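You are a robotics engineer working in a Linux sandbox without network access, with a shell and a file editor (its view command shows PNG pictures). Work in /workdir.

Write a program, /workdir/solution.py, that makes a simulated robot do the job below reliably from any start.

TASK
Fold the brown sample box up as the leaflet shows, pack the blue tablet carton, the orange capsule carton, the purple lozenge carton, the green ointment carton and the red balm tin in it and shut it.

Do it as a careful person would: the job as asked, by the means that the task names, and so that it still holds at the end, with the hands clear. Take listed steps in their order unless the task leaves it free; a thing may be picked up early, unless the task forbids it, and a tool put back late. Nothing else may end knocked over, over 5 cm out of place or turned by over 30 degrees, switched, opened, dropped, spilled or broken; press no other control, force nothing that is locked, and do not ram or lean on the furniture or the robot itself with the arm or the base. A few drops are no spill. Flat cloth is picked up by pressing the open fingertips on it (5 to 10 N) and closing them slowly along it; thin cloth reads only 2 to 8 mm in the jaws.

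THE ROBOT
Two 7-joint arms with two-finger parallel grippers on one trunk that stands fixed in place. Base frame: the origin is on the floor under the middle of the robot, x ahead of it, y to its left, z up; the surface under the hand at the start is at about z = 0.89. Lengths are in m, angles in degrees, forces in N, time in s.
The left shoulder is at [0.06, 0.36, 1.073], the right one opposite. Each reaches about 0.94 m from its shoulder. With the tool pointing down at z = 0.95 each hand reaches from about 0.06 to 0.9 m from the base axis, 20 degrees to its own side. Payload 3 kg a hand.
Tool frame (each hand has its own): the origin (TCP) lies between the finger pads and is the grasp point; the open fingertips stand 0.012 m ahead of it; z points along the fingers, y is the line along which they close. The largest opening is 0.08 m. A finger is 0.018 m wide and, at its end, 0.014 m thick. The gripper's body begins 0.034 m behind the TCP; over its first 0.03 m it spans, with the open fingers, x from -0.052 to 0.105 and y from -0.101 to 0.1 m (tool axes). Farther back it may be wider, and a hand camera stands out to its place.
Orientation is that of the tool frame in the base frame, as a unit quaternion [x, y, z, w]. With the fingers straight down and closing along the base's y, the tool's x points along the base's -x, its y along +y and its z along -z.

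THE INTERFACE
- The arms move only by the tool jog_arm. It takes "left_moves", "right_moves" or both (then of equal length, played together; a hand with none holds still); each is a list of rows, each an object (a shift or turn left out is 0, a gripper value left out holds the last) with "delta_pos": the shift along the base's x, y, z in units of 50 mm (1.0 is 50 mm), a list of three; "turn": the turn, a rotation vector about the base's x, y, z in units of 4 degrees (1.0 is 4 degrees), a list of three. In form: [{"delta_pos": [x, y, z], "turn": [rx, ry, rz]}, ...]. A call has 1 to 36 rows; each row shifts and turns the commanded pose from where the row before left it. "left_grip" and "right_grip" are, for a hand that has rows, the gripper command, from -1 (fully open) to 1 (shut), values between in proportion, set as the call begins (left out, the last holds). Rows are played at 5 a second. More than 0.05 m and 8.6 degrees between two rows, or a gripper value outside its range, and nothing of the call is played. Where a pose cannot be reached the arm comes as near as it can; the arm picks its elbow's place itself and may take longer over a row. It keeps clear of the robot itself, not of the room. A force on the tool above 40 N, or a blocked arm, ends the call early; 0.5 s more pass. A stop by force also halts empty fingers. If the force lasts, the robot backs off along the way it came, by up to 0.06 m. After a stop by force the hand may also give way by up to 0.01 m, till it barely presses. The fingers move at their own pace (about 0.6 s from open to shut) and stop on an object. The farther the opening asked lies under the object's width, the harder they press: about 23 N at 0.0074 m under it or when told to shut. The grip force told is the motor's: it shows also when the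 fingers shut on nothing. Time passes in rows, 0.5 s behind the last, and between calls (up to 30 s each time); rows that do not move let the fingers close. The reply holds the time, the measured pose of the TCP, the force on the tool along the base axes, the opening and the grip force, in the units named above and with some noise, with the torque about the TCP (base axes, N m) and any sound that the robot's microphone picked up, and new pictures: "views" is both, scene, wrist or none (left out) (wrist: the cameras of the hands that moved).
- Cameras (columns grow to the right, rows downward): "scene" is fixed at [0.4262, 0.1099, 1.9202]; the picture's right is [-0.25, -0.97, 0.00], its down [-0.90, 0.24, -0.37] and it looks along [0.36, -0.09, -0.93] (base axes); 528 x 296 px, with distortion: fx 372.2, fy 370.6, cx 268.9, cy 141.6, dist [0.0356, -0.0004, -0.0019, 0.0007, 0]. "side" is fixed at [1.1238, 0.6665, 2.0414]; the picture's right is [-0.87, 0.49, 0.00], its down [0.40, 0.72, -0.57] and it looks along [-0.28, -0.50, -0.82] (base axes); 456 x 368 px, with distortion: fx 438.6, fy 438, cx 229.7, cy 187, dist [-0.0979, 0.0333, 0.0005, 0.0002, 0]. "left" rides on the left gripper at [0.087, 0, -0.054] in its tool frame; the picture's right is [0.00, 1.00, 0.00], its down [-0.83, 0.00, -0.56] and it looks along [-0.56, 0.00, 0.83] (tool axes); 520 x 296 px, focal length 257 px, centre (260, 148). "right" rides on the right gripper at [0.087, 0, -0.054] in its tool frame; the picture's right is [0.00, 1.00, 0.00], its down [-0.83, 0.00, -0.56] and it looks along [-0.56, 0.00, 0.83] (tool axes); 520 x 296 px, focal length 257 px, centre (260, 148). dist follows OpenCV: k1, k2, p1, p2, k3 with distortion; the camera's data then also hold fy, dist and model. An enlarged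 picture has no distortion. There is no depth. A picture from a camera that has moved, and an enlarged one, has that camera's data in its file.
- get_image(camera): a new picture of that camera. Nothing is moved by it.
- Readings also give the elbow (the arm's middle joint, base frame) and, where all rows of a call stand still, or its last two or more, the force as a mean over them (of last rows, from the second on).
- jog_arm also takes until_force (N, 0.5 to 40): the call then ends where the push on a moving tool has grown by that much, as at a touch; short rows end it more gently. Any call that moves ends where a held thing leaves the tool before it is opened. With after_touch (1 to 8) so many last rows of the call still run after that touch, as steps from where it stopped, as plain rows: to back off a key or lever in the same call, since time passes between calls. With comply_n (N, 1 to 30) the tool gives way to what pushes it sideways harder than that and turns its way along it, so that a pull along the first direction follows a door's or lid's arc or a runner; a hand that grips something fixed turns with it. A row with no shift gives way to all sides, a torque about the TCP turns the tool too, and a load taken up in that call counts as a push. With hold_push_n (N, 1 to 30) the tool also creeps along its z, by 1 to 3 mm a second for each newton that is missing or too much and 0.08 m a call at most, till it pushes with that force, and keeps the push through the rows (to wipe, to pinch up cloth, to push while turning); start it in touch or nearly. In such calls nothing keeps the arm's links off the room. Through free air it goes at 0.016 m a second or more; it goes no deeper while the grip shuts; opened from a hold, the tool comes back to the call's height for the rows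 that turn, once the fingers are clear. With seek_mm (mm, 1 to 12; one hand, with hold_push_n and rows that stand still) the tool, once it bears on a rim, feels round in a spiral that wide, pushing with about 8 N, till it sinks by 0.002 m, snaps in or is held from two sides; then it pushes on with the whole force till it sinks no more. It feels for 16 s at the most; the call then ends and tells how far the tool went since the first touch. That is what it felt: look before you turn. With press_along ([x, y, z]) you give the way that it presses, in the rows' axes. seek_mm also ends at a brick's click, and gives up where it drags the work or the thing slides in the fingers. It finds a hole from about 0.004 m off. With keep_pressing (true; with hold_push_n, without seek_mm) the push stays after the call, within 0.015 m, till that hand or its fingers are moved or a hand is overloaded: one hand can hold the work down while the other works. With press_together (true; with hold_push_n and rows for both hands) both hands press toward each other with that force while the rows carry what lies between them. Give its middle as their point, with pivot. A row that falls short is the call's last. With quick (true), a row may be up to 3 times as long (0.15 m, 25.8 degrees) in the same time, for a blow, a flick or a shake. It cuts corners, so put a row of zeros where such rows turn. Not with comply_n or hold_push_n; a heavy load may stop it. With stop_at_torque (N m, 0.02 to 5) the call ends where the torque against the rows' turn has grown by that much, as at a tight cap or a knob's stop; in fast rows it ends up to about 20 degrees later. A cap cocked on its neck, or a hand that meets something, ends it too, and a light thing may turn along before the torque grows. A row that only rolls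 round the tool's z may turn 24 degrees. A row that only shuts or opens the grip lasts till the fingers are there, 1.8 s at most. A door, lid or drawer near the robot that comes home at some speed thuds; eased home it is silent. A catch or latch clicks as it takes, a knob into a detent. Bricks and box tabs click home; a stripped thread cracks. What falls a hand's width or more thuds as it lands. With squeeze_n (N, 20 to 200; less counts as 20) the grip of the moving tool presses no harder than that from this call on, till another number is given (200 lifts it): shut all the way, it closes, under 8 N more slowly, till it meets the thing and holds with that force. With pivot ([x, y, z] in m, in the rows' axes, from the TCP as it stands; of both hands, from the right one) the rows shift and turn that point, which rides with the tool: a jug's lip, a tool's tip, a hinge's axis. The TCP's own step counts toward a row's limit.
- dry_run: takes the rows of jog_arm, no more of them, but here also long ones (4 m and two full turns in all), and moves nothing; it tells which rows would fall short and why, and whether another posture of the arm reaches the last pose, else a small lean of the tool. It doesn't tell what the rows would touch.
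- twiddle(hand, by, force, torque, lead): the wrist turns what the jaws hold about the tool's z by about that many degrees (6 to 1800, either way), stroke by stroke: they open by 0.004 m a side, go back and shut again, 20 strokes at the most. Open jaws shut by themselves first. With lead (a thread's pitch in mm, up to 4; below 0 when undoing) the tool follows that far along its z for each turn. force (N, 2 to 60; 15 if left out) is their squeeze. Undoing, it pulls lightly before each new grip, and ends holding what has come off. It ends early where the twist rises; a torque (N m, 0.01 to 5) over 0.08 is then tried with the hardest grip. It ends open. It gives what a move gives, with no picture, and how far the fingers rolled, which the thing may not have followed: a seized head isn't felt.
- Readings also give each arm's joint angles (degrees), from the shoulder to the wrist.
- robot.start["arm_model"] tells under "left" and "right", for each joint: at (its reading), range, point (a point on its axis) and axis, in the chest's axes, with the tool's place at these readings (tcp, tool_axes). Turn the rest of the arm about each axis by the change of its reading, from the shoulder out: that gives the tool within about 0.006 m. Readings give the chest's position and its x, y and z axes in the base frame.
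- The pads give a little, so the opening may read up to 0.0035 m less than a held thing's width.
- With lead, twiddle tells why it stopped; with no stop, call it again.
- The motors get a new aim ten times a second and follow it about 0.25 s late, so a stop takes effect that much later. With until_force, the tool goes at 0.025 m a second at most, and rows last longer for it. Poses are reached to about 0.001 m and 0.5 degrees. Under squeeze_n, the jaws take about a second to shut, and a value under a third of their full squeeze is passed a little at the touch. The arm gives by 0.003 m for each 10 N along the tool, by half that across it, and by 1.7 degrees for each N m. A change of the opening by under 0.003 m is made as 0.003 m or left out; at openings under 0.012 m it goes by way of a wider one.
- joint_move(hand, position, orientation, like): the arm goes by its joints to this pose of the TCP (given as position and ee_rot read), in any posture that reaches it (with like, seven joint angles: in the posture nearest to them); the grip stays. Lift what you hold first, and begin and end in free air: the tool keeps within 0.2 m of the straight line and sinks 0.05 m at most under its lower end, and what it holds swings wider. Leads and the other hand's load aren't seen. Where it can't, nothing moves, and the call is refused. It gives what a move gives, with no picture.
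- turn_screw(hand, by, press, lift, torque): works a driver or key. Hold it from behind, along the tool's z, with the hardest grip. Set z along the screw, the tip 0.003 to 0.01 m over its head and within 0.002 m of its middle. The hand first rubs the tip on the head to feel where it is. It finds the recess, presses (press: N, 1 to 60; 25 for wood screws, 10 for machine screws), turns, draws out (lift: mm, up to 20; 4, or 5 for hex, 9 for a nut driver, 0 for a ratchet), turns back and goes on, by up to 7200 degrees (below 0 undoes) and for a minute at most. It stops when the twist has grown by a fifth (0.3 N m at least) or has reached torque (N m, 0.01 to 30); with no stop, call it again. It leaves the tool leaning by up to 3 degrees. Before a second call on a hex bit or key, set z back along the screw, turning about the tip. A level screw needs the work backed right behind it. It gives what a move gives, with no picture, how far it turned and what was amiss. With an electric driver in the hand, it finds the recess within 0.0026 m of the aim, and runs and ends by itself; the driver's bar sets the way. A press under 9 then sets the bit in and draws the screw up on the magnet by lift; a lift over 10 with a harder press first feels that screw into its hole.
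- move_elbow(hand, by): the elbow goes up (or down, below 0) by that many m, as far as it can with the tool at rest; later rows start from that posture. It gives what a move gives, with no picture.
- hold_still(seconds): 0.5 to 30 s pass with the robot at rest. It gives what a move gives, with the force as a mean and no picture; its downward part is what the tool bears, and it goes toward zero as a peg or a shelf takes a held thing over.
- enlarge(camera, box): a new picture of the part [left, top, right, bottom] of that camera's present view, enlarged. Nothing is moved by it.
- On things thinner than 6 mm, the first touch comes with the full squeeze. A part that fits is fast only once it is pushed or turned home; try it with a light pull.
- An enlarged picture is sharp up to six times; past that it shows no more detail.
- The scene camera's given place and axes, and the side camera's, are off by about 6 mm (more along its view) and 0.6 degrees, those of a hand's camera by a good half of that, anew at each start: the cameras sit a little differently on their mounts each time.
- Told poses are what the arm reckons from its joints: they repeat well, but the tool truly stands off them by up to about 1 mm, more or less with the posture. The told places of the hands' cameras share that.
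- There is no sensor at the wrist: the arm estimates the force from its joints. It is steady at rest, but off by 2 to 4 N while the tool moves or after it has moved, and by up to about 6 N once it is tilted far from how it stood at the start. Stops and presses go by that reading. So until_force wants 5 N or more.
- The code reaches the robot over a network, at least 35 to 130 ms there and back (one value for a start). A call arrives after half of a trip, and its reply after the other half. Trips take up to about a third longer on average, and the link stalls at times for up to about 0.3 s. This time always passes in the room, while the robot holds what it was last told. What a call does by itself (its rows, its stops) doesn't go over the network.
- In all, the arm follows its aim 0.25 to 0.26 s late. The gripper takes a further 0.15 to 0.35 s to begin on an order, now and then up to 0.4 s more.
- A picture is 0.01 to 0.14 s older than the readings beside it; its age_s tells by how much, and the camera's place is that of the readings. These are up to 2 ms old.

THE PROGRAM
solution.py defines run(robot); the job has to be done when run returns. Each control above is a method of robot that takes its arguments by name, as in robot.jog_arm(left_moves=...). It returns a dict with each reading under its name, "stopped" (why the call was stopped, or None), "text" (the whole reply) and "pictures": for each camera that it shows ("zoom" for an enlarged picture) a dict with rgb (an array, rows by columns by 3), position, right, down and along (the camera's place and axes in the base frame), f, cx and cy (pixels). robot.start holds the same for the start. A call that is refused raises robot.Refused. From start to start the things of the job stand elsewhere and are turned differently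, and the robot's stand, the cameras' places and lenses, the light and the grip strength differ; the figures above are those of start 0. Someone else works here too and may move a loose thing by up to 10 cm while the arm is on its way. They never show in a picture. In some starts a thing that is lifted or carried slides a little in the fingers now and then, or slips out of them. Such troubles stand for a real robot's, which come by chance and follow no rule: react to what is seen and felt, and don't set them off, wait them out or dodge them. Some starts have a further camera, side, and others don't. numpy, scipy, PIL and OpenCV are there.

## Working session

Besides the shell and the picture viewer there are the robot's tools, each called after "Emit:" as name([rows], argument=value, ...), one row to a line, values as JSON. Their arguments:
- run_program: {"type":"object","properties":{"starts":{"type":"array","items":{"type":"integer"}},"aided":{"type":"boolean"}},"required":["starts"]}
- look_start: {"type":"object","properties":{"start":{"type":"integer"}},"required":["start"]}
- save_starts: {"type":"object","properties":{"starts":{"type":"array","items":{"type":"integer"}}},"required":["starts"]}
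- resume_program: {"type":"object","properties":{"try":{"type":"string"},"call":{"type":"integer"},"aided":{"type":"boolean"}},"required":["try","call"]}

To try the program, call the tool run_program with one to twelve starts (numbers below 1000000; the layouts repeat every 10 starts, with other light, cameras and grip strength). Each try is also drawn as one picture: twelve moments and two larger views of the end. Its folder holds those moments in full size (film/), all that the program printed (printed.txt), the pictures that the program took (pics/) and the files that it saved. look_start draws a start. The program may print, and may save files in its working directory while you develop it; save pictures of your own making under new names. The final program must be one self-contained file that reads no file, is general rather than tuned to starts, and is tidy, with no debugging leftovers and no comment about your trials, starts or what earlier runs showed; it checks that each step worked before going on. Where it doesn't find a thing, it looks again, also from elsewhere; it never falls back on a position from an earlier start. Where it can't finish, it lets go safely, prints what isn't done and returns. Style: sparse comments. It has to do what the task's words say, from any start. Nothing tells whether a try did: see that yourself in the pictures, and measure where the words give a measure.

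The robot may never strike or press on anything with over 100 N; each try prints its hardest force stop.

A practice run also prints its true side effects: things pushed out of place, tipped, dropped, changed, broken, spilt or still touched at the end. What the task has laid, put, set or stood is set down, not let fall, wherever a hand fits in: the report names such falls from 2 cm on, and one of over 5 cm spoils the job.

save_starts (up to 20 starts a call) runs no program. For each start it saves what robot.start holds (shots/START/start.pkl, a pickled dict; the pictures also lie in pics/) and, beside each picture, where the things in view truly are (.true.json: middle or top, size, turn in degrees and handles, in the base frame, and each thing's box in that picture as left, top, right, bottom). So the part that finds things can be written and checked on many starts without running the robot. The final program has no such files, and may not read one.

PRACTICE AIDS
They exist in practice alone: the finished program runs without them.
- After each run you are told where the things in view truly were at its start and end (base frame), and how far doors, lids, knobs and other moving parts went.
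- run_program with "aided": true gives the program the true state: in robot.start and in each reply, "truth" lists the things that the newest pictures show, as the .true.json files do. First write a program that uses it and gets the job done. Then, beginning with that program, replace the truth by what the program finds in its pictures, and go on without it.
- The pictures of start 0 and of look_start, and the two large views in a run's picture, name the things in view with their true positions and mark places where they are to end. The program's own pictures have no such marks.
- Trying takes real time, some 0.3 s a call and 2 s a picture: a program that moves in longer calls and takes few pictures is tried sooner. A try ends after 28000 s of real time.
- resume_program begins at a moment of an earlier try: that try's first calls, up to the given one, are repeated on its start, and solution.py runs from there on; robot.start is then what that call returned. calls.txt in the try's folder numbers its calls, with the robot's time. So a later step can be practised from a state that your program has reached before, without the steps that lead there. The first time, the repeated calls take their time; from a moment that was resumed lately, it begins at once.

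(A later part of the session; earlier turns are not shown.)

Emit:
run_program(starts=[90,91,92,93,94,95,96,97,98,99], aided=false)

```text
start 90: the program ran to its end; ended at 1302 s after 581 calls; force stops 1, the hardest at 40 N; side effects: none; picture: runs/064_start90/film.png
truly, at the start (base frame, m): brown sample box middle [0.694, -0.035, 0.891], turned 12.0 degrees; blue tablet carton middle [0.653, -0.338, 0.903], turned -91.0 degrees; brown sample box inside top [0.693, -0.033, 0.893], turned 12.0 degrees; orange capsule carton middle [0.728, -0.34, 0.903], turned -91.0 degrees; purple lozenge carton middle [0.944, 0.302, 0.903], turned -166.0 degrees; green ointment carton middle [0.965, 0.219, 0.904], turned -166.0 degrees; red balm tin middle [0.803, -0.341, 0.903], turned -91.0 degrees; steel sample tray middle [0.728, -0.34, 0.896], turned -91.0 degrees; brown sample box left front ear middle [0.597, -0.158, 0.891], turned to -0.0 degrees (shut 90.0, open 0.0); brown sample box left lid wing middle [0.546, 0.131, 0.891], turned to 0.0 degrees (shut 90.0, open 0.0); brown sample box inner wall middle [0.725, -0.183, 0.891], turned to -0.0 degrees (shut 90.0, open 0.0); brown sample box wall top middle [0.72, -0.157, 0.891], turned to -0.0 degrees (shut 90.0, open 0.0); brown sample box lid flap middle [0.635, 0.237, 0.891], turned to 0.0 degrees (shut 90.0, open 0.0); brown sample box lid middle [0.654, 0.151, 0.891], turned to -0.0 degrees (shut 90.0, open 0.0); brown sample box front wall middle [0.714, -0.131, 0.891], turned to -0.0 degrees (shut 90.0, open 0.0); brown sample box left back ear middle [0.556, 0.035, 0.891], turned to 0.0 degrees (shut 90.0, open 0.0)
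truly, at the end (base frame, m): brown sample box middle [0.623, 0.038, 0.891], turned 0.0 degrees; blue tablet carton middle [0.558, 0.07, 0.902], turned -91.0 degrees; brown sample box inside top [0.623, 0.04, 0.893], turned 0.0 degrees; orange capsule carton middle [0.604, 0.069, 0.902], turned -92.0 degrees; purple lozenge carton middle [0.668, 0.086, 0.902], turned 180.0 degrees; green ointment carton middle [0.593, 0.004, 0.903], turned -179.0 degrees; red balm tin middle [0.668, 0.032, 0.902], turned -91.0 degrees; brown sample box wall top middle [0.623, -0.033, 0.939], turned to 85.3 degrees (shut 90.0, open 0.0); brown sample box front wall middle [0.623, -0.036, 0.915], turned to 89.4 degrees (shut 90.0, open 0.0); brown sample box lid flap middle [0.623, -0.025, 0.92], turned to 87.1 degrees (shut 90.0, open 0.0); brown sample box inner wall middle [0.623, -0.029, 0.916], turned to 93.8 degrees (shut 90.0, open 0.0); brown sample box left front ear middle [0.555, -0.032, 0.915], turned to 89.6 degrees (shut 90.0, open 0.0); brown sample box right front ear middle [0.69, -0.033, 0.915], turned to 89.6 degrees (shut 90.0, open 0.0); brown sample box lid middle [0.623, 0.045, 0.939], turned to 92.4 degrees (shut 90.0, open 0.0); brown sample box left lid wing middle [0.531, 0.043, 0.921], turned to 89.3 degrees (shut 90.0, open 0.0); brown sample box left side middle [0.526, 0.039, 0.915], turned to 89.2 degrees (shut 90.0, open 0.0)
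truly, parts that move: brown sample box left front ear turns from 90 (shut) to 0 (open) degrees: -0 at the start, -7 to 144.1 on the way, 89.6 at the end; brown sample box left lid wing turns from 90 (shut) to 0 (open) degrees: 0 at the start, 0 to 151.7 on the way, 89.3 at the end; brown sample box inner wall turns from 90 (shut) to 0 (open) degrees: -0 at the start, -0 to 109 on the way, 93.8 at the end; brown sample box wall top turns from 90 (shut) to 0 (open) degrees: -0 at the start, -0.2 to 97.9 on the way, 85.3 at the end; brown sample box lid flap turns from 90 (shut) to 0 (open) degrees: 0 at the start, 0 to 115.9 on the way, 87.1 at the end; brown sample box lid turns from 90 (shut) to 0 (open) degrees: -0 at the start, -0.2 to 92.4 on the way, 92.4 at the end; brown sample box front wall turns from 90 (shut) to 0 (open) degrees: -0 at the start, -0.3 to 90.7 on the way, 89.4 at the end; brown sample box left back ear turns from 90 (shut) to 0 (open) degrees: 0 at the start, -7.3 to 143.8 on the way, 89.4 at the end
Trying again: stopped in row 1 (right hand): the force on the tool passed its limit at 40 N (the readings are from after the stop); the commanded pose is now the measured one
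The box is folded, packed and shut.

start 91: the program ran to its end; ended at 1349 s after 621 calls; force stops 2, the hardest at 40 N; side effects: none; picture: runs/064_start91/film.png
truly, at the start (base frame, m): brown sample box middle [0.668, 0.011, 0.891], turned 13.0 degrees; blue tablet carton middle [0.707, -0.325, 0.903], turned -88.0 degrees; brown sample box inside top [0.668, 0.013, 0.893], turned 13.0 degrees; orange capsule carton middle [0.782, -0.322, 0.903], turned -88.0 degrees; purple lozenge carton middle [0.915, 0.278, 0.903], turned -165.0 degrees; green ointment carton middle [0.937, 0.196, 0.904], turned -165.0 degrees; red balm tin middle [0.857, -0.319, 0.903], turned -88.0 degrees; brown sample box left back ear middle [0.53, 0.079, 0.891], turned to 0.0 degrees (shut 90.0, open 0.0); brown sample box left lid wing middle [0.518, 0.175, 0.891], turned to 0.0 degrees (shut 90.0, open 0.0); brown sample box left side middle [0.551, -0.016, 0.891], turned to 0.0 degrees (shut 90.0, open 0.0); brown sample box back wall middle [0.646, 0.107, 0.891], turned to -0.0 degrees (shut 90.0, open 0.0); brown sample box lid middle [0.626, 0.197, 0.891], turned to -0.0 degrees (shut 90.0, open 0.0); brown sample box inner wall middle [0.702, -0.136, 0.891], turned to -0.0 degrees (shut 90.0, open 0.0); brown sample box left front ear middle [0.574, -0.113, 0.891], turned to -0.0 degrees (shut 90.0, open 0.0); brown sample box lid flap middle [0.606, 0.283, 0.891], turned to 0.0 degrees (shut 90.0, open 0.0); brown sample box wall top middle [0.696, -0.11, 0.891], turned to -0.0 degrees (shut 90.0, open 0.0)
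truly, at the end (base frame, m): brown sample box middle [0.62, 0.037, 0.891], turned 0.0 degrees; brown sample box inside top [0.62, 0.039, 0.893], turned 0.0 degrees; orange capsule carton middle [0.6, 0.068, 0.902], turned -92.0 degrees; purple lozenge carton middle [0.668, 0.084, 0.902], turned -179.0 degrees; green ointment carton middle [0.591, 0.004, 0.903], turned -179.0 degrees; red balm tin middle [0.665, 0.034, 0.902], turned -88.0 degrees; brown sample box wall top middle [0.62, -0.034, 0.939], turned to 86.8 degrees (shut 90.0, open 0.0); brown sample box front wall middle [0.62, -0.037, 0.915], turned to 89.4 degrees (shut 90.0, open 0.0); brown sample box lid flap middle [0.62, -0.026, 0.921], turned to 87.4 degrees (shut 90.0, open 0.0); brown sample box inner wall middle [0.62, -0.03, 0.916], turned to 92.3 degrees (shut 90.0, open 0.0); brown sample box left front ear middle [0.553, -0.034, 0.915], turned to 89.6 degrees (shut 90.0, open 0.0); brown sample box right front ear middle [0.688, -0.034, 0.915], turned to 89.6 degrees (shut 90.0, open 0.0); brown sample box lid middle [0.62, 0.044, 0.939], turned to 92.1 degrees (shut 90.0, open 0.0); brown sample box left lid wing middle [0.528, 0.041, 0.921], turned to 90.8 degrees (shut 90.0, open 0.0); brown sample box right lid wing middle [0.712, 0.041, 0.921], turned to 90.6 degrees (shut 90.0, open 0.0); brown sample box left side middle [0.523, 0.037, 0.915], turned to 89.3 degrees (shut 90.0, open 0.0)
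truly, parts that move: brown sample box left back ear turns from 90 (shut) to 0 (open) degrees: 0 at the start, -7.2 to 142 on the way, 89.4 at the end; brown sample box left lid wing turns from 90 (shut) to 0 (open) degrees: 0 at the start, 0 to 153.4 on the way, 90.8 at the end; brown sample box left side turns from 90 (shut) to 0 (open) degrees: 0 at the start, 0 to 139.4 on the way, 89.3 at the end; brown sample box back wall turns from 90 (shut) to 0 (open) degrees: -0 at the start, -2.5 to 90.5 on the way, 87.3 at the end; brown sample box lid turns from 90 (shut) to 0 (open) degrees: -0 at the start, -0.2 to 92.1 on the way, 92.1 at the end; brown sample box inner wall turns from 90 (shut) to 0 (open) degrees: -0 at the start, -0 to 108.4 on the way, 92.3 at the end; brown sample box left front ear turns from 90 (shut) to 0 (open) degrees: -0 at the start, -6.9 to 144.2 on the way, 89.6 at the end; brown sample box lid flap turns from 90 (shut) to 0 (open) degrees: 0 at the start, 0 to 119.3 on the way, 87.4 at the end
Trying again: the edge of the near side is not where it was seen
Trying again: stopped in row 5 (left hand): the force on the tool passed its limit at 40 N (the readings are from after the stop); the commanded pose is now the measured one
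The box is folded, packed and shut.

start 92: the program ran to its end; ended at 1221 s after 554 calls; force stops 0; side effects: none; picture: runs/064_start92/film.png
truly, at the start (base frame, m): brown sample box middle [0.689, -0.02, 0.891], turned 12.0 degrees; blue tablet carton middle [0.602, -0.33, 0.903], turned -80.0 degrees; brown sample box inside top [0.689, -0.019, 0.893], turned 12.0 degrees; orange capsule carton middle [0.676, -0.317, 0.903], turned -80.0 degrees; purple lozenge carton middle [0.91, 0.277, 0.903], turned -166.0 degrees; green ointment carton middle [0.931, 0.194, 0.904], turned -166.0 degrees; red balm tin middle [0.75, -0.305, 0.903], turned -80.0 degrees; brown sample box left lid wing middle [0.543, 0.147, 0.891], turned to 0.0 degrees (shut 90.0, open 0.0); brown sample box left back ear middle [0.552, 0.051, 0.891], turned to 0.0 degrees (shut 90.0, open 0.0); brown sample box lid middle [0.651, 0.166, 0.891], turned to -0.0 degrees (shut 90.0, open 0.0); brown sample box lid flap middle [0.633, 0.252, 0.891], turned to 0.0 degrees (shut 90.0, open 0.0); brown sample box left front ear middle [0.592, -0.142, 0.891], turned to -0.0 degrees (shut 90.0, open 0.0); brown sample box back wall middle [0.67, 0.076, 0.891], turned to -0.0 degrees (shut 90.0, open 0.0); brown sample box left side middle [0.571, -0.044, 0.891], turned to 0.0 degrees (shut 90.0, open 0.0); steel sample tray middle [0.676, -0.317, 0.896], turned -80.0 degrees; brown sample box right lid wing middle [0.758, 0.191, 0.891], turned to 0.0 degrees (shut 90.0, open 0.0)
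truly, at the end (base frame, m): brown sample box middle [0.62, 0.04, 0.891], turned 0.0 degrees; blue tablet carton middle [0.558, 0.073, 0.902], turned -91.0 degrees; brown sample box inside top [0.62, 0.041, 0.893], turned 0.0 degrees; orange capsule carton middle [0.601, 0.072, 0.902], turned -91.0 degrees; purple lozenge carton middle [0.663, 0.088, 0.902], turned 180.0 degrees; green ointment carton middle [0.59, 0.004, 0.903], turned -180.0 degrees; red balm tin middle [0.667, 0.033, 0.902], turned -81.0 degrees; brown sample box wall top middle [0.62, -0.031, 0.939], turned to 89.0 degrees (shut 90.0, open 0.0); brown sample box front wall middle [0.62, -0.035, 0.915], turned to 89.4 degrees (shut 90.0, open 0.0); brown sample box lid flap middle [0.62, -0.023, 0.921], turned to 87.3 degrees (shut 90.0, open 0.0); brown sample box inner wall middle [0.62, -0.028, 0.916], turned to 90.1 degrees (shut 90.0, open 0.0); brown sample box right front ear middle [0.687, -0.032, 0.915], turned to 89.6 degrees (shut 90.0, open 0.0); brown sample box left front ear middle [0.552, -0.031, 0.915], turned to 89.6 degrees (shut 90.0, open 0.0); brown sample box lid middle [0.62, 0.047, 0.939], turned to 92.1 degrees (shut 90.0, open 0.0); steel sample tray middle [0.676, -0.317, 0.896], turned -80.0 degrees; brown sample box right lid wing middle [0.713, 0.043, 0.921], turned to 89.0 degrees (shut 90.0, open 0.0)
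truly, parts that move: brown sample box left lid wing turns from 90 (shut) to 0 (open) degrees: 0 at the start, 0 to 151.4 on the way, 89 at the end; brown sample box left back ear turns from 90 (shut) to 0 (open) degrees: 0 at the start, -8.6 to 144.3 on the way, 89.4 at the end; brown sample box lid turns from 90 (shut) to 0 (open) degrees: -0 at the start, -0.2 to 92.1 on the way, 92.1 at the end; brown sample box lid flap turns from 90 (shut) to 0 (open) degrees: 0 at the start, 0 to 124.7 on the way, 87.3 at the end; brown sample box left front ear turns from 90 (shut) to 0 (open) degrees: -0 at the start, -8.3 to 143.3 on the way, 89.6 at the end; brown sample box back wall turns from 90 (shut) to 0 (open) degrees: -0 at the start, -0.7 to 90.5 on the way, 87.2 at the end; brown sample box left side turns from 90 (shut) to 0 (open) degrees: 0 at the start, 0 to 140.1 on the way, 89.2 at the end; brown sample box right lid wing turns from 90 (shut) to 0 (open) degrees: 0 at the start, 0 to 151 on the way, 89 at the end
The box is folded, packed and shut.

start 93: the program ran to its end; ended at 1264 s after 557 calls; force stops 0; side effects: none; picture: runs/064_start93/film.png
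truly, at the start (base frame, m): brown sample box middle [0.645, -0.008, 0.891], turned -19.0 degrees; blue tablet carton middle [0.614, -0.298, 0.903], turned -106.0 degrees; brown sample box inside top [0.646, -0.006, 0.893], turned -19.0 degrees; orange capsule carton middle [0.686, -0.318, 0.903], turned -106.0 degrees; purple lozenge carton middle [0.925, 0.255, 0.903], turned -158.0 degrees; green ointment carton middle [0.957, 0.176, 0.904], turned -158.0 degrees; red balm tin middle [0.759, -0.338, 0.903], turned -106.0 degrees; brown sample box inner wall middle [0.597, -0.151, 0.891], turned to -0.0 degrees (shut 90.0, open 0.0); steel sample tray middle [0.686, -0.318, 0.896], turned -106.0 degrees; brown sample box wall top middle [0.605, -0.126, 0.891], turned to -0.0 degrees (shut 90.0, open 0.0); brown sample box front wall middle [0.614, -0.1, 0.891], turned to -0.0 degrees (shut 90.0, open 0.0); brown sample box left front ear middle [0.499, -0.064, 0.891], turned to -0.0 degrees (shut 90.0, open 0.0); brown sample box right front ear middle [0.727, -0.141, 0.891], turned to -0.0 degrees (shut 90.0, open 0.0); brown sample box left side middle [0.531, 0.031, 0.891], turned to 0.0 degrees (shut 90.0, open 0.0); brown sample box right side middle [0.759, -0.046, 0.891], turned to 0.0 degrees (shut 90.0, open 0.0)
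truly, at the end (base frame, m): brown sample box middle [0.622, 0.04, 0.891], turned -1.0 degrees; blue tablet carton middle [0.557, 0.074, 0.902], turned -92.0 degrees; brown sample box inside top [0.622, 0.042, 0.893], turned -1.0 degrees; orange capsule carton middle [0.602, 0.073, 0.902], turned -93.0 degrees; purple lozenge carton middle [0.662, 0.088, 0.902], turned 179.0 degrees; green ointment carton middle [0.59, 0.006, 0.903], turned 180.0 degrees; red balm tin middle [0.666, 0.034, 0.902], turned -107.0 degrees; brown sample box wall top middle [0.621, -0.031, 0.939], turned to 86.0 degrees (shut 90.0, open 0.0); brown sample box front wall middle [0.621, -0.034, 0.915], turned to 89.4 degrees (shut 90.0, open 0.0); brown sample box lid flap middle [0.621, -0.023, 0.92], turned to 87.1 degrees (shut 90.0, open 0.0); brown sample box inner wall middle [0.621, -0.027, 0.916], turned to 93.1 degrees (shut 90.0, open 0.0); brown sample box left front ear middle [0.553, -0.03, 0.915], turned to 89.6 degrees (shut 90.0, open 0.0); brown sample box right front ear middle [0.689, -0.032, 0.915], turned to 89.6 degrees (shut 90.0, open 0.0); brown sample box lid middle [0.622, 0.047, 0.939], turned to 92.4 degrees (shut 90.0, open 0.0); steel sample tray middle [0.686, -0.318, 0.896], turned -106.0 degrees; brown sample box left lid wing middle [0.53, 0.045, 0.921], turned to 90.5 degrees (shut 90.0, open 0.0)
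truly, parts that move: brown sample box inner wall turns from 90 (shut) to 0 (open) degrees: -0 at the start, -0 to 108.8 on the way, 93.1 at the end; brown sample box wall top turns from 90 (shut) to 0 (open) degrees: -0 at the start, -0.3 to 98 on the way, 86 at the end; brown sample box front wall turns from 90 (shut) to 0 (open) degrees: -0 at the start, -1 to 90.6 on the way, 89.4 at the end; brown sample box left front ear turns from 90 (shut) to 0 (open) degrees: -0 at the start, -5.1 to 143.3 on the way, 89.6 at the end; brown sample box right front ear turns from 90 (shut) to 0 (open) degrees: -0 at the start, -5.7 to 144.1 on the way, 89.6 at the end; brown sample box left side turns from 90 (shut) to 0 (open) degrees: 0 at the start, 0 to 138.1 on the way, 89.5 at the end; brown sample box right side turns from 90 (shut) to 0 (open) degrees: 0 at the start, 0 to 138.4 on the way, 89 at the end; brown sample box lid flap turns from 90 (shut) to 0 (open) degrees: 0 at the start, 0 to 111.4 on the way, 87.1 at the end
The box is folded, packed and shut.

start 94: the program ran to its end; ended at 1308 s after 576 calls; force stops 0; side effects: none; picture: runs/064_start94/film.png
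truly, at the start (base frame, m): brown sample box middle [0.714, -0.026, 0.891], turned 11.0 degrees; blue tablet carton middle [0.614, -0.344, 0.903], turned -86.0 degrees; brown sample box inside top [0.714, -0.025, 0.893], turned 11.0 degrees; orange capsule carton middle [0.689, -0.34, 0.903], turned -86.0 degrees; purple lozenge carton middle [0.937, 0.291, 0.903], turned -156.0 degrees; green ointment carton middle [0.971, 0.213, 0.904], turned -156.0 degrees; red balm tin middle [0.764, -0.335, 0.903], turned -86.0 degrees; brown sample box left lid wing middle [0.57, 0.143, 0.891], turned to 0.0 degrees (shut 90.0, open 0.0); brown sample box lid middle [0.679, 0.161, 0.891], turned to -0.0 degrees (shut 90.0, open 0.0); brown sample box lid flap middle [0.662, 0.247, 0.891], turned to 0.0 degrees (shut 90.0, open 0.0); steel sample tray middle [0.689, -0.34, 0.896], turned -86.0 degrees; brown sample box left back ear middle [0.578, 0.047, 0.891], turned to 0.0 degrees (shut 90.0, open 0.0); brown sample box back wall middle [0.696, 0.07, 0.891], turned to -0.0 degrees (shut 90.0, open 0.0); brown sample box right lid wing middle [0.786, 0.184, 0.891], turned to 0.0 degrees (shut 90.0, open 0.0); brown sample box left front ear middle [0.614, -0.147, 0.891], turned to -0.0 degrees (shut 90.0, open 0.0); brown sample box right back ear middle [0.814, 0.091, 0.891], turned to 0.0 degrees (shut 90.0, open 0.0)
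truly, at the end (base frame, m): brown sample box middle [0.621, 0.04, 0.891], turned 0.0 degrees; blue tablet carton middle [0.557, 0.073, 0.902], turned -90.0 degrees; brown sample box inside top [0.621, 0.042, 0.893], turned 0.0 degrees; purple lozenge carton middle [0.661, 0.089, 0.902], turned 180.0 degrees; green ointment carton middle [0.591, 0.006, 0.903], turned 180.0 degrees; brown sample box wall top middle [0.621, -0.031, 0.939], turned to 89.4 degrees (shut 90.0, open 0.0); brown sample box front wall middle [0.621, -0.034, 0.915], turned to 89.4 degrees (shut 90.0, open 0.0); brown sample box inner wall middle [0.621, -0.027, 0.915], turned to 89.7 degrees (shut 90.0, open 0.0); brown sample box lid flap middle [0.621, -0.022, 0.918], turned to 86.7 degrees (shut 90.0, open 0.0); brown sample box right front ear middle [0.688, -0.031, 0.915], turned to 89.6 degrees (shut 90.0, open 0.0); brown sample box left front ear middle [0.553, -0.03, 0.915], turned to 89.6 degrees (shut 90.0, open 0.0); brown sample box lid middle [0.621, 0.047, 0.938], turned to 93.0 degrees (shut 90.0, open 0.0); brown sample box right lid wing middle [0.713, 0.044, 0.92], turned to 90.4 degrees (shut 90.0, open 0.0); brown sample box left lid wing middle [0.529, 0.045, 0.92], turned to 89.8 degrees (shut 90.0, open 0.0); steel sample tray middle [0.689, -0.34, 0.896], turned -86.0 degrees; brown sample box right side middle [0.718, 0.04, 0.915], turned to 89.3 degrees (shut 90.0, open 0.0)
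truly, parts that move: brown sample box left lid wing turns from 90 (shut) to 0 (open) degrees: 0 at the start, 0 to 152.5 on the way, 89.8 at the end; brown sample box lid turns from 90 (shut) to 0 (open) degrees: -0 at the start, -0.2 to 93 on the way, 93 at the end; brown sample box lid flap turns from 90 (shut) to 0 (open) degrees: 0 at the start, 0 to 110.7 on the way, 86.7 at the end; brown sample box left back ear turns from 90 (shut) to 0 (open) degrees: 0 at the start, -2.9 to 144 on the way, 89.4 at the end; brown sample box back wall turns from 90 (shut) to 0 (open) degrees: -0 at the start, -0.8 to 90.6 on the way, 87.6 at the end; brown sample box right lid wing turns from 90 (shut) to 0 (open) degrees: 0 at the start, 0 to 153.4 on the way, 90.4 at the end; brown sample box left front ear turns from 90 (shut) to 0 (open) degrees: -0 at the start, -2.8 to 144.3 on the way, 89.6 at the end; brown sample box right back ear turns from 90 (shut) to 0 (open) degrees: 0 at the start, -6.9 to 143.9 on the way, 89.4 at the end
Trying again: the arm does not reach that far
The box is folded, packed and shut.

start 95: the program ran to its end; ended at 1209 s after 552 calls; force stops 0; side effects: none; picture: runs/064_start95/film.png
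truly, at the start (base frame, m): brown sample box middle [0.671, -0.022, 0.891], turned 12.0 degrees; blue tablet carton middle [0.62, -0.293, 0.903], turned -108.0 degrees; brown sample box inside top [0.67, -0.02, 0.893], turned 12.0 degrees; orange capsule carton middle [0.691, -0.316, 0.903], turned -108.0 degrees; purple lozenge carton middle [0.917, 0.295, 0.903], turned -171.0 degrees; green ointment carton middle [0.929, 0.211, 0.904], turned -171.0 degrees; red balm tin middle [0.763, -0.339, 0.903], turned -108.0 degrees; brown sample box lid flap middle [0.615, 0.251, 0.891], turned to 0.0 degrees (shut 90.0, open 0.0); brown sample box lid middle [0.633, 0.165, 0.891], turned to -0.0 degrees (shut 90.0, open 0.0); brown sample box left lid wing middle [0.524, 0.146, 0.891], turned to 0.0 degrees (shut 90.0, open 0.0); brown sample box right lid wing middle [0.74, 0.19, 0.891], turned to 0.0 degrees (shut 90.0, open 0.0); brown sample box back wall middle [0.651, 0.074, 0.891], turned to -0.0 degrees (shut 90.0, open 0.0); brown sample box left back ear middle [0.534, 0.049, 0.891], turned to 0.0 degrees (shut 90.0, open 0.0); brown sample box right back ear middle [0.769, 0.098, 0.891], turned to 0.0 degrees (shut 90.0, open 0.0); brown sample box left front ear middle [0.573, -0.144, 0.891], turned to -0.0 degrees (shut 90.0, open 0.0); steel sample tray middle [0.691, -0.316, 0.896], turned -108.0 degrees
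truly, at the end (base frame, m): brown sample box middle [0.621, 0.039, 0.891], turned -1.0 degrees; blue tablet carton middle [0.556, 0.072, 0.902], turned -90.0 degrees; brown sample box inside top [0.621, 0.041, 0.893], turned -1.0 degrees; orange capsule carton middle [0.6, 0.071, 0.902], turned -93.0 degrees; purple lozenge carton middle [0.665, 0.087, 0.902], turned 180.0 degrees; green ointment carton middle [0.592, 0.005, 0.903], turned -180.0 degrees; red balm tin middle [0.666, 0.033, 0.902], turned -108.0 degrees; brown sample box wall top middle [0.62, -0.032, 0.939], turned to 85.6 degrees (shut 90.0, open 0.0); brown sample box front wall middle [0.62, -0.035, 0.915], turned to 89.4 degrees (shut 90.0, open 0.0); brown sample box lid flap middle [0.62, -0.024, 0.92], turned to 87.0 degrees (shut 90.0, open 0.0); brown sample box inner wall middle [0.62, -0.028, 0.916], turned to 93.5 degrees (shut 90.0, open 0.0); brown sample box left front ear middle [0.552, -0.031, 0.915], turned to 89.6 degrees (shut 90.0, open 0.0); brown sample box right front ear middle [0.688, -0.033, 0.915], turned to 89.6 degrees (shut 90.0, open 0.0); brown sample box lid middle [0.621, 0.046, 0.939], turned to 92.6 degrees (shut 90.0, open 0.0); steel sample tray middle [0.691, -0.316, 0.896], turned -108.0 degrees; brown sample box right lid wing middle [0.712, 0.042, 0.921], turned to 92.0 degrees (shut 90.0, open 0.0)
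truly, parts that move: brown sample box lid flap turns from 90 (shut) to 0 (open) degrees: 0 at the start, 0 to 118 on the way, 87 at the end; brown sample box lid turns from 90 (shut) to 0 (open) degrees: -0 at the start, -0.2 to 92.6 on the way, 92.6 at the end; brown sample box left lid wing turns from 90 (shut) to 0 (open) degrees: 0 at the start, 0 to 153.1 on the way, 90.4 at the end; brown sample box right lid wing turns from 90 (shut) to 0 (open) degrees: 0 at the start, 0 to 155.9 on the way, 92 at the end; brown sample box back wall turns from 90 (shut) to 0 (open) degrees: -0 at the start, -0.8 to 90.5 on the way, 87.3 at the end; brown sample box left back ear turns from 90 (shut) to 0 (open) degrees: 0 at the start, -6.8 to 143.6 on the way, 89.4 at the end; brown sample box right back ear turns from 90 (shut) to 0 (open) degrees: 0 at the start, -5.2 to 143.8 on the way, 89.4 at the end; brown sample box left front ear turns from 90 (shut) to 0 (open) degrees: -0 at the start, -6.7 to 143.9 on the way, 89.6 at the end
The box is folded, packed and shut.

start 96: the program ran to its end; ended at 1417 s after 643 calls; force stops 2, the hardest at 40 N; side effects: none; picture: runs/064_start96/film.png
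truly, at the start (base frame, m): brown sample box middle [0.678, 0.004, 0.891], turned 18.0 degrees; blue tablet carton middle [0.608, -0.305, 0.903], turned -108.0 degrees; brown sample box inside top [0.678, 0.006, 0.893], turned 18.0 degrees; orange capsule carton middle [0.679, -0.329, 0.903], turned -108.0 degrees; purple lozenge carton middle [0.937, 0.244, 0.903], turned 171.0 degrees; green ointment carton middle [0.924, 0.16, 0.904], turned 171.0 degrees; red balm tin middle [0.75, -0.353, 0.903], turned -108.0 degrees; brown sample box lid middle [0.621, 0.186, 0.891], turned to -0.0 degrees (shut 90.0, open 0.0); brown sample box back wall middle [0.649, 0.098, 0.891], turned to -0.0 degrees (shut 90.0, open 0.0); brown sample box right lid wing middle [0.725, 0.222, 0.891], turned to 0.0 degrees (shut 90.0, open 0.0); brown sample box right back ear middle [0.764, 0.133, 0.891], turned to 0.0 degrees (shut 90.0, open 0.0); brown sample box lid flap middle [0.595, 0.27, 0.891], turned to 0.0 degrees (shut 90.0, open 0.0); brown sample box left lid wing middle [0.515, 0.155, 0.891], turned to 0.0 degrees (shut 90.0, open 0.0); brown sample box left back ear middle [0.535, 0.061, 0.891], turned to 0.0 degrees (shut 90.0, open 0.0); brown sample box right side middle [0.793, 0.041, 0.891], turned to 0.0 degrees (shut 90.0, open 0.0); brown sample box left side middle [0.564, -0.032, 0.891], turned to 0.0 degrees (shut 90.0, open 0.0)
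truly, at the end (base frame, m): brown sample box middle [0.621, 0.04, 0.891], turned 0.0 degrees; blue tablet carton middle [0.556, 0.071, 0.902], turned -90.0 degrees; brown sample box inside top [0.621, 0.042, 0.893], turned 0.0 degrees; orange capsule carton middle [0.6, 0.071, 0.902], turned -91.0 degrees; purple lozenge carton middle [0.667, 0.086, 0.902], turned 179.0 degrees; green ointment carton middle [0.592, 0.005, 0.903], turned -180.0 degrees; red balm tin middle [0.666, 0.037, 0.902], turned -108.0 degrees; brown sample box wall top middle [0.62, -0.031, 0.939], turned to 86.7 degrees (shut 90.0, open 0.0); brown sample box front wall middle [0.62, -0.035, 0.915], turned to 89.4 degrees (shut 90.0, open 0.0); brown sample box lid flap middle [0.62, -0.023, 0.92], turned to 87.7 degrees (shut 90.0, open 0.0); brown sample box inner wall middle [0.62, -0.027, 0.916], turned to 92.4 degrees (shut 90.0, open 0.0); brown sample box left front ear middle [0.553, -0.031, 0.915], turned to 89.6 degrees (shut 90.0, open 0.0); brown sample box right front ear middle [0.688, -0.031, 0.915], turned to 89.6 degrees (shut 90.0, open 0.0); brown sample box lid middle [0.621, 0.046, 0.939], turned to 92.0 degrees (shut 90.0, open 0.0); steel sample tray middle [0.679, -0.329, 0.896], turned -108.0 degrees; brown sample box left lid wing middle [0.529, 0.044, 0.921], turned to 91.8 degrees (shut 90.0, open 0.0)
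truly, parts that move: brown sample box lid turns from 90 (shut) to 0 (open) degrees: -0 at the start, -0.2 to 92 on the way, 92 at the end; brown sample box back wall turns from 90 (shut) to 0 (open) degrees: -0 at the start, -2 to 90.5 on the way, 87.9 at the end; brown sample box right lid wing turns from 90 (shut) to 0 (open) degrees: 0 at the start, 0 to 154 on the way, 91.7 at the end; brown sample box right back ear turns from 90 (shut) to 0 (open) degrees: 0 at the start, -6.8 to 142.2 on the way, 89.4 at the end; brown sample box lid flap turns from 90 (shut) to 0 (open) degrees: 0 at the start, 0 to 122.1 on the way, 87.7 at the end; brown sample box left lid wing turns from 90 (shut) to 0 (open) degrees: 0 at the start, 0 to 155.3 on the way, 91.8 at the end; brown sample box left back ear turns from 90 (shut) to 0 (open) degrees: 0 at the start, -6.8 to 143.1 on the way, 89.4 at the end; brown sample box right side turns from 90 (shut) to 0 (open) degrees: 0 at the start, 0 to 139.2 on the way, 89.1 at the end
Trying again: stopped in row 1 (right hand): the force on the tool passed its limit at 40 N (the readings are from after the stop); the commanded pose is now the measured one
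Trying again: stopped in row 1 (right hand): the force on the tool passed its limit at 40 N (the readings are from after the stop); the commanded pose is now the measured one
Trying again: stopped in row 9 (right hand): the held thing left the tool; the commanded pose is now the measured one
The box is folded, packed and shut.

start 97: the program ran to its end; ended at 1271 s after 582 calls; force stops 0; side effects: none; picture: runs/064_start97/film.png
truly, at the start (base frame, m): brown sample box middle [0.67, -0.04, 0.891], turned -13.0 degrees; blue tablet carton middle [0.643, -0.347, 0.903], turned -79.0 degrees; brown sample box inside top [0.671, -0.038, 0.893], turned -13.0 degrees; orange capsule carton middle [0.716, -0.332, 0.903], turned -79.0 degrees; purple lozenge carton middle [0.979, 0.235, 0.903], turned 159.0 degrees; green ointment carton middle [0.948, 0.156, 0.904], turned 159.0 degrees; red balm tin middle [0.79, -0.318, 0.903], turned -79.0 degrees; brown sample box left lid wing middle [0.608, 0.174, 0.891], turned to 0.0 degrees (shut 90.0, open 0.0); brown sample box left back ear middle [0.576, 0.083, 0.891], turned to 0.0 degrees (shut 90.0, open 0.0); brown sample box lid middle [0.714, 0.145, 0.891], turned to -0.0 degrees (shut 90.0, open 0.0); steel sample tray middle [0.716, -0.332, 0.896], turned -79.0 degrees; brown sample box lid flap middle [0.735, 0.231, 0.891], turned to 0.0 degrees (shut 90.0, open 0.0); brown sample box inner wall middle [0.635, -0.187, 0.891], turned to -0.0 degrees (shut 90.0, open 0.0); brown sample box back wall middle [0.693, 0.055, 0.891], turned to -0.0 degrees (shut 90.0, open 0.0); brown sample box wall top middle [0.642, -0.161, 0.891], turned to -0.0 degrees (shut 90.0, open 0.0);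 brown sample box front wall middle [0.648, -0.135, 0.891], turned to -0.0 degrees (shut 90.0, open 0.0)
truly, at the end (base frame, m): brown sample box middle [0.621, 0.037, 0.891], turned 0.0 degrees; blue tablet carton middle [0.555, 0.067, 0.902], turned -91.0 degrees; brown sample box inside top [0.621, 0.038, 0.893], turned 0.0 degrees; orange capsule carton middle [0.601, 0.068, 0.902], turned -90.0 degrees; purple lozenge carton middle [0.665, 0.084, 0.902], turned 180.0 degrees; green ointment carton middle [0.59, 0.001, 0.903], turned 180.0 degrees; red balm tin middle [0.666, 0.03, 0.902], turned -79.0 degrees; brown sample box wall top middle [0.62, -0.034, 0.939], turned to 86.4 degrees (shut 90.0, open 0.0); brown sample box front wall middle [0.62, -0.038, 0.915], turned to 89.4 degrees (shut 90.0, open 0.0); brown sample box lid flap middle [0.62, -0.026, 0.919], turned to 86.9 degrees (shut 90.0, open 0.0); brown sample box inner wall middle [0.62, -0.031, 0.916], turned to 92.7 degrees (shut 90.0, open 0.0); brown sample box left front ear middle [0.553, -0.034, 0.915], turned to 89.6 degrees (shut 90.0, open 0.0); brown sample box right front ear middle [0.688, -0.035, 0.915], turned to 89.6 degrees (shut 90.0, open 0.0); brown sample box lid middle [0.621, 0.044, 0.938], turned to 92.7 degrees (shut 90.0, open 0.0); brown sample box left lid wing middle [0.529, 0.041, 0.921], turned to 91.4 degrees (shut 90.0, open 0.0); brown sample box right lid wing middle [0.712, 0.04, 0.921], turned to 90.9 degrees (shut 90.0, open 0.0)
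truly, parts that move: brown sample box left lid wing turns from 90 (shut) to 0 (open) degrees: 0 at the start, 0 to 155.2 on the way, 91.4 at the end; brown sample box left back ear turns from 90 (shut) to 0 (open) degrees: 0 at the start, -6.8 to 143 on the way, 89.4 at the end; brown sample box lid turns from 90 (shut) to 0 (open) degrees: -0 at the start, -0.2 to 92.7 on the way, 92.7 at the end; brown sample box lid flap turns from 90 (shut) to 0 (open) degrees: 0 at the start, 0 to 119.4 on the way, 86.9 at the end; brown sample box inner wall turns from 90 (shut) to 0 (open) degrees: -0 at the start, -0 to 109.1 on the way, 92.7 at the end; brown sample box back wall turns from 90 (shut) to 0 (open) degrees: -0 at the start, -1.3 to 90.5 on the way, 87.3 at the end; brown sample box wall top turns from 90 (shut) to 0 (open) degrees: -0 at the start, -0.3 to 98.4 on the way, 86.4 at the end; brown sample box front wall turns from 90 (shut) to 0 (open) degrees: -0 at the start, -0.2 to 90.7 on the way, 89.4 at the end
Trying again: stopped in row 8 (left hand): the held thing left the tool; the commanded pose is now the measured one
The box is folded, packed and shut.

start 98: the program ran to its end; ended at 1745 s after 773 calls; force stops 1, the hardest at 40 N; side effects: none; picture: runs/064_start98/film.png
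truly, at the start (base frame, m): brown sample box middle [0.654, -0.016, 0.891], turned 1.0 degrees; blue tablet carton middle [0.626, -0.308, 0.903], turned -94.0 degrees; brown sample box inside top [0.654, -0.014, 0.893], turned 1.0 degrees; orange capsule carton middle [0.701, -0.312, 0.903], turned -94.0 degrees; purple lozenge carton middle [0.971, 0.203, 0.903], turned 171.0 degrees; green ointment carton middle [0.957, 0.119, 0.904], turned 171.0 degrees; red balm tin middle [0.776, -0.317, 0.903], turned -94.0 degrees; brown sample box lid middle [0.649, 0.174, 0.891], turned to -0.0 degrees (shut 90.0, open 0.0); brown sample box lid flap middle [0.647, 0.262, 0.891], turned to 0.0 degrees (shut 90.0, open 0.0); brown sample box left lid wing middle [0.539, 0.175, 0.891], turned to 0.0 degrees (shut 90.0, open 0.0); brown sample box back wall middle [0.651, 0.082, 0.891], turned to -0.0 degrees (shut 90.0, open 0.0); brown sample box right lid wing middle [0.759, 0.18, 0.891], turned to 0.0 degrees (shut 90.0, open 0.0); brown sample box left back ear middle [0.531, 0.078, 0.891], turned to 0.0 degrees (shut 90.0, open 0.0); brown sample box right back ear middle [0.771, 0.084, 0.891], turned to 0.0 degrees (shut 90.0, open 0.0); steel sample tray middle [0.701, -0.312, 0.896], turned -94.0 degrees; brown sample box left front ear middle [0.536, -0.119, 0.891], turned to -0.0 degrees (shut 90.0, open 0.0)
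truly, at the end (base frame, m): brown sample box middle [0.622, 0.039, 0.891], turned -1.0 degrees; blue tablet carton middle [0.557, 0.07, 0.902], turned -90.0 degrees; brown sample box inside top [0.622, 0.041, 0.893], turned -1.0 degrees; orange capsule carton middle [0.602, 0.07, 0.902], turned -92.0 degrees; purple lozenge carton middle [0.665, 0.086, 0.902], turned 179.0 degrees; green ointment carton middle [0.593, 0.001, 0.903], turned 179.0 degrees; red balm tin middle [0.667, 0.033, 0.902], turned -95.0 degrees; brown sample box wall top middle [0.621, -0.032, 0.939], turned to 85.3 degrees (shut 90.0, open 0.0); brown sample box front wall middle [0.621, -0.035, 0.915], turned to 89.4 degrees (shut 90.0, open 0.0); brown sample box lid flap middle [0.621, -0.024, 0.921], turned to 87.5 degrees (shut 90.0, open 0.0); brown sample box inner wall middle [0.621, -0.028, 0.916], turned to 93.8 degrees (shut 90.0, open 0.0); brown sample box left front ear middle [0.553, -0.031, 0.915], turned to 89.6 degrees (shut 90.0, open 0.0); brown sample box right front ear middle [0.689, -0.033, 0.915], turned to 89.6 degrees (shut 90.0, open 0.0); brown sample box lid middle [0.622, 0.046, 0.939], turned to 92.0 degrees (shut 90.0, open 0.0); steel sample tray middle [0.701, -0.312, 0.896], turned -94.0 degrees; brown sample box left lid wing middle [0.53, 0.044, 0.921], turned to 90.3 degrees (shut 90.0, open 0.0)
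truly, parts that move: brown sample box lid turns from 90 (shut) to 0 (open) degrees: -0 at the start, -0.2 to 92 on the way, 92 at the end; brown sample box lid flap turns from 90 (shut) to 0 (open) degrees: 0 at the start, 0 to 117 on the way, 87.5 at the end; brown sample box left lid wing turns from 90 (shut) to 0 (open) degrees: 0 at the start, 0 to 153.3 on the way, 90.3 at the end; brown sample box back wall turns from 90 (shut) to 0 (open) degrees: -0 at the start, -0.3 to 90.5 on the way, 87.4 at the end; brown sample box right lid wing turns from 90 (shut) to 0 (open) degrees: 0 at the start, 0 to 152.1 on the way, 90.5 at the end; brown sample box left back ear turns from 90 (shut) to 0 (open) degrees: 0 at the start, -5.5 to 143.5 on the way, 89.4 at the end; brown sample box right back ear turns from 90 (shut) to 0 (open) degrees: 0 at the start, -6.1 to 143.7 on the way, 89.4 at the end; brown sample box left front ear turns from 90 (shut) to 0 (open) degrees: -0 at the start, -5.3 to 143.9 on the way, 89.6 at the end
Trying again: stopped in row 5 (right hand): the force on the tool passed its limit at 40 N (the readings are from after the stop); the commanded pose is now the measured one
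Trying again: the box is not where it was
Trying again: the box is not where it was
Trying again: the box is not where it was
Trying again: the box is not where it was
Trying again: the box is not where it was
Trying again: the box is not where it was
The box is folded, packed and shut.

start 99: the program ran to its end; ended at 1310 s after 598 calls; force stops 1, the hardest at 40 N; side effects: none; picture: runs/064_start99/film.png
truly, at the start (base frame, m): brown sample box middle [0.676, 0.005, 0.891], turned 7.0 degrees; blue tablet carton middle [0.674, -0.302, 0.903], turned -89.0 degrees; brown sample box inside top [0.676, 0.007, 0.893], turned 7.0 degrees; orange capsule carton middle [0.749, -0.3, 0.903], turned -89.0 degrees; purple lozenge carton middle [0.95, 0.219, 0.903], turned -179.0 degrees; green ointment carton middle [0.951, 0.134, 0.904], turned -179.0 degrees; red balm tin middle [0.824, -0.299, 0.903], turned -89.0 degrees; brown sample box left lid wing middle [0.544, 0.184, 0.891], turned to 0.0 degrees (shut 90.0, open 0.0); brown sample box left back ear middle [0.546, 0.087, 0.891], turned to 0.0 degrees (shut 90.0, open 0.0); brown sample box lid middle [0.654, 0.194, 0.891], turned to -0.0 degrees (shut 90.0, open 0.0); brown sample box lid flap middle [0.643, 0.281, 0.891], turned to 0.0 degrees (shut 90.0, open 0.0); brown sample box back wall middle [0.665, 0.102, 0.891], turned to -0.0 degrees (shut 90.0, open 0.0); brown sample box left front ear middle [0.569, -0.108, 0.891], turned to -0.0 degrees (shut 90.0, open 0.0); brown sample box left side middle [0.557, -0.009, 0.891], turned to 0.0 degrees (shut 90.0, open 0.0); brown sample box right lid wing middle [0.762, 0.21, 0.891], turned to 0.0 degrees (shut 90.0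, open 0.0); brown sample box inner wall middle [0.694, -0.145, 0.891], turned to -0.0 degrees (shut 90.0, open 0.0)
truly, at the end (base frame, m): brown sample box middle [0.62, 0.042, 0.891], turned 0.0 degrees; blue tablet carton middle [0.555, 0.074, 0.902], turned -90.0 degrees; brown sample box inside top [0.62, 0.044, 0.893], turned 0.0 degrees; orange capsule carton middle [0.6, 0.074, 0.902], turned -92.0 degrees; purple lozenge carton middle [0.665, 0.09, 0.902], turned 180.0 degrees; green ointment carton middle [0.59, 0.006, 0.903], turned -180.0 degrees; red balm tin middle [0.665, 0.038, 0.902], turned -89.0 degrees; brown sample box wall top middle [0.62, -0.029, 0.939], turned to 87.3 degrees (shut 90.0, open 0.0); brown sample box front wall middle [0.62, -0.032, 0.915], turned to 89.4 degrees (shut 90.0, open 0.0); brown sample box inner wall middle [0.62, -0.025, 0.916], turned to 91.8 degrees (shut 90.0, open 0.0); brown sample box lid flap middle [0.62, -0.021, 0.918], turned to 86.6 degrees (shut 90.0, open 0.0); brown sample box left front ear middle [0.553, -0.029, 0.915], turned to 89.6 degrees (shut 90.0, open 0.0); brown sample box right front ear middle [0.688, -0.029, 0.915], turned to 89.6 degrees (shut 90.0, open 0.0); brown sample box lid middle [0.62, 0.049, 0.938], turned to 93.1 degrees (shut 90.0, open 0.0); brown sample box left lid wing middle [0.529, 0.046, 0.92], turned to 91.8 degrees (shut 90.0, open 0.0); brown sample box right lid wing middle [0.712, 0.046, 0.92], turned to 91.2 degrees (shut 90.0, open 0.0)
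truly, parts that move: brown sample box left lid wing turns from 90 (shut) to 0 (open) degrees: 0 at the start, 0 to 155.8 on the way, 91.8 at the end; brown sample box left back ear turns from 90 (shut) to 0 (open) degrees: 0 at the start, -8 to 143.8 on the way, 89.4 at the end; brown sample box lid turns from 90 (shut) to 0 (open) degrees: -0 at the start, -0.2 to 93.1 on the way, 93.1 at the end; brown sample box lid flap turns from 90 (shut) to 0 (open) degrees: 0 at the start, 0 to 114.3 on the way, 86.6 at the end; brown sample box back wall turns from 90 (shut) to 0 (open) degrees: -0 at the start, -0.7 to 90.5 on the way, 87.6 at the end; brown sample box left front ear turns from 90 (shut) to 0 (open) degrees: -0 at the start, -7.7 to 143.1 on the way, 89.6 at the end; brown sample box left side turns from 90 (shut) to 0 (open) degrees: 0 at the start, 0 to 139.8 on the way, 89.2 at the end; brown sample box right lid wing turns from 90 (shut) to 0 (open) degrees: 0 at the start, 0 to 154.7 on the way, 91.2 at the end
Trying again: stopped in row 3 (right hand): the force on the tool passed its limit at 40 N (the readings are from after the stop); the commanded pose is now the measured one
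Trying again: the edge of the near side is not where it was seen
The box is folded, packed and shut.
```

```bash
cd /workdir; ls; wc -l src/*.py
```

```text
dev
pics
runs
shots
solution.py
src
start0
view
  226 src/10_rig.py
  281 src/20_sight.py
  213 src/30_samples.py
  158 src/40_look.py
  429 src/50_fold.py
  212 src/60_pack.py
   15 src/70_run.py
   84 src/aid.py
 1618 total
```

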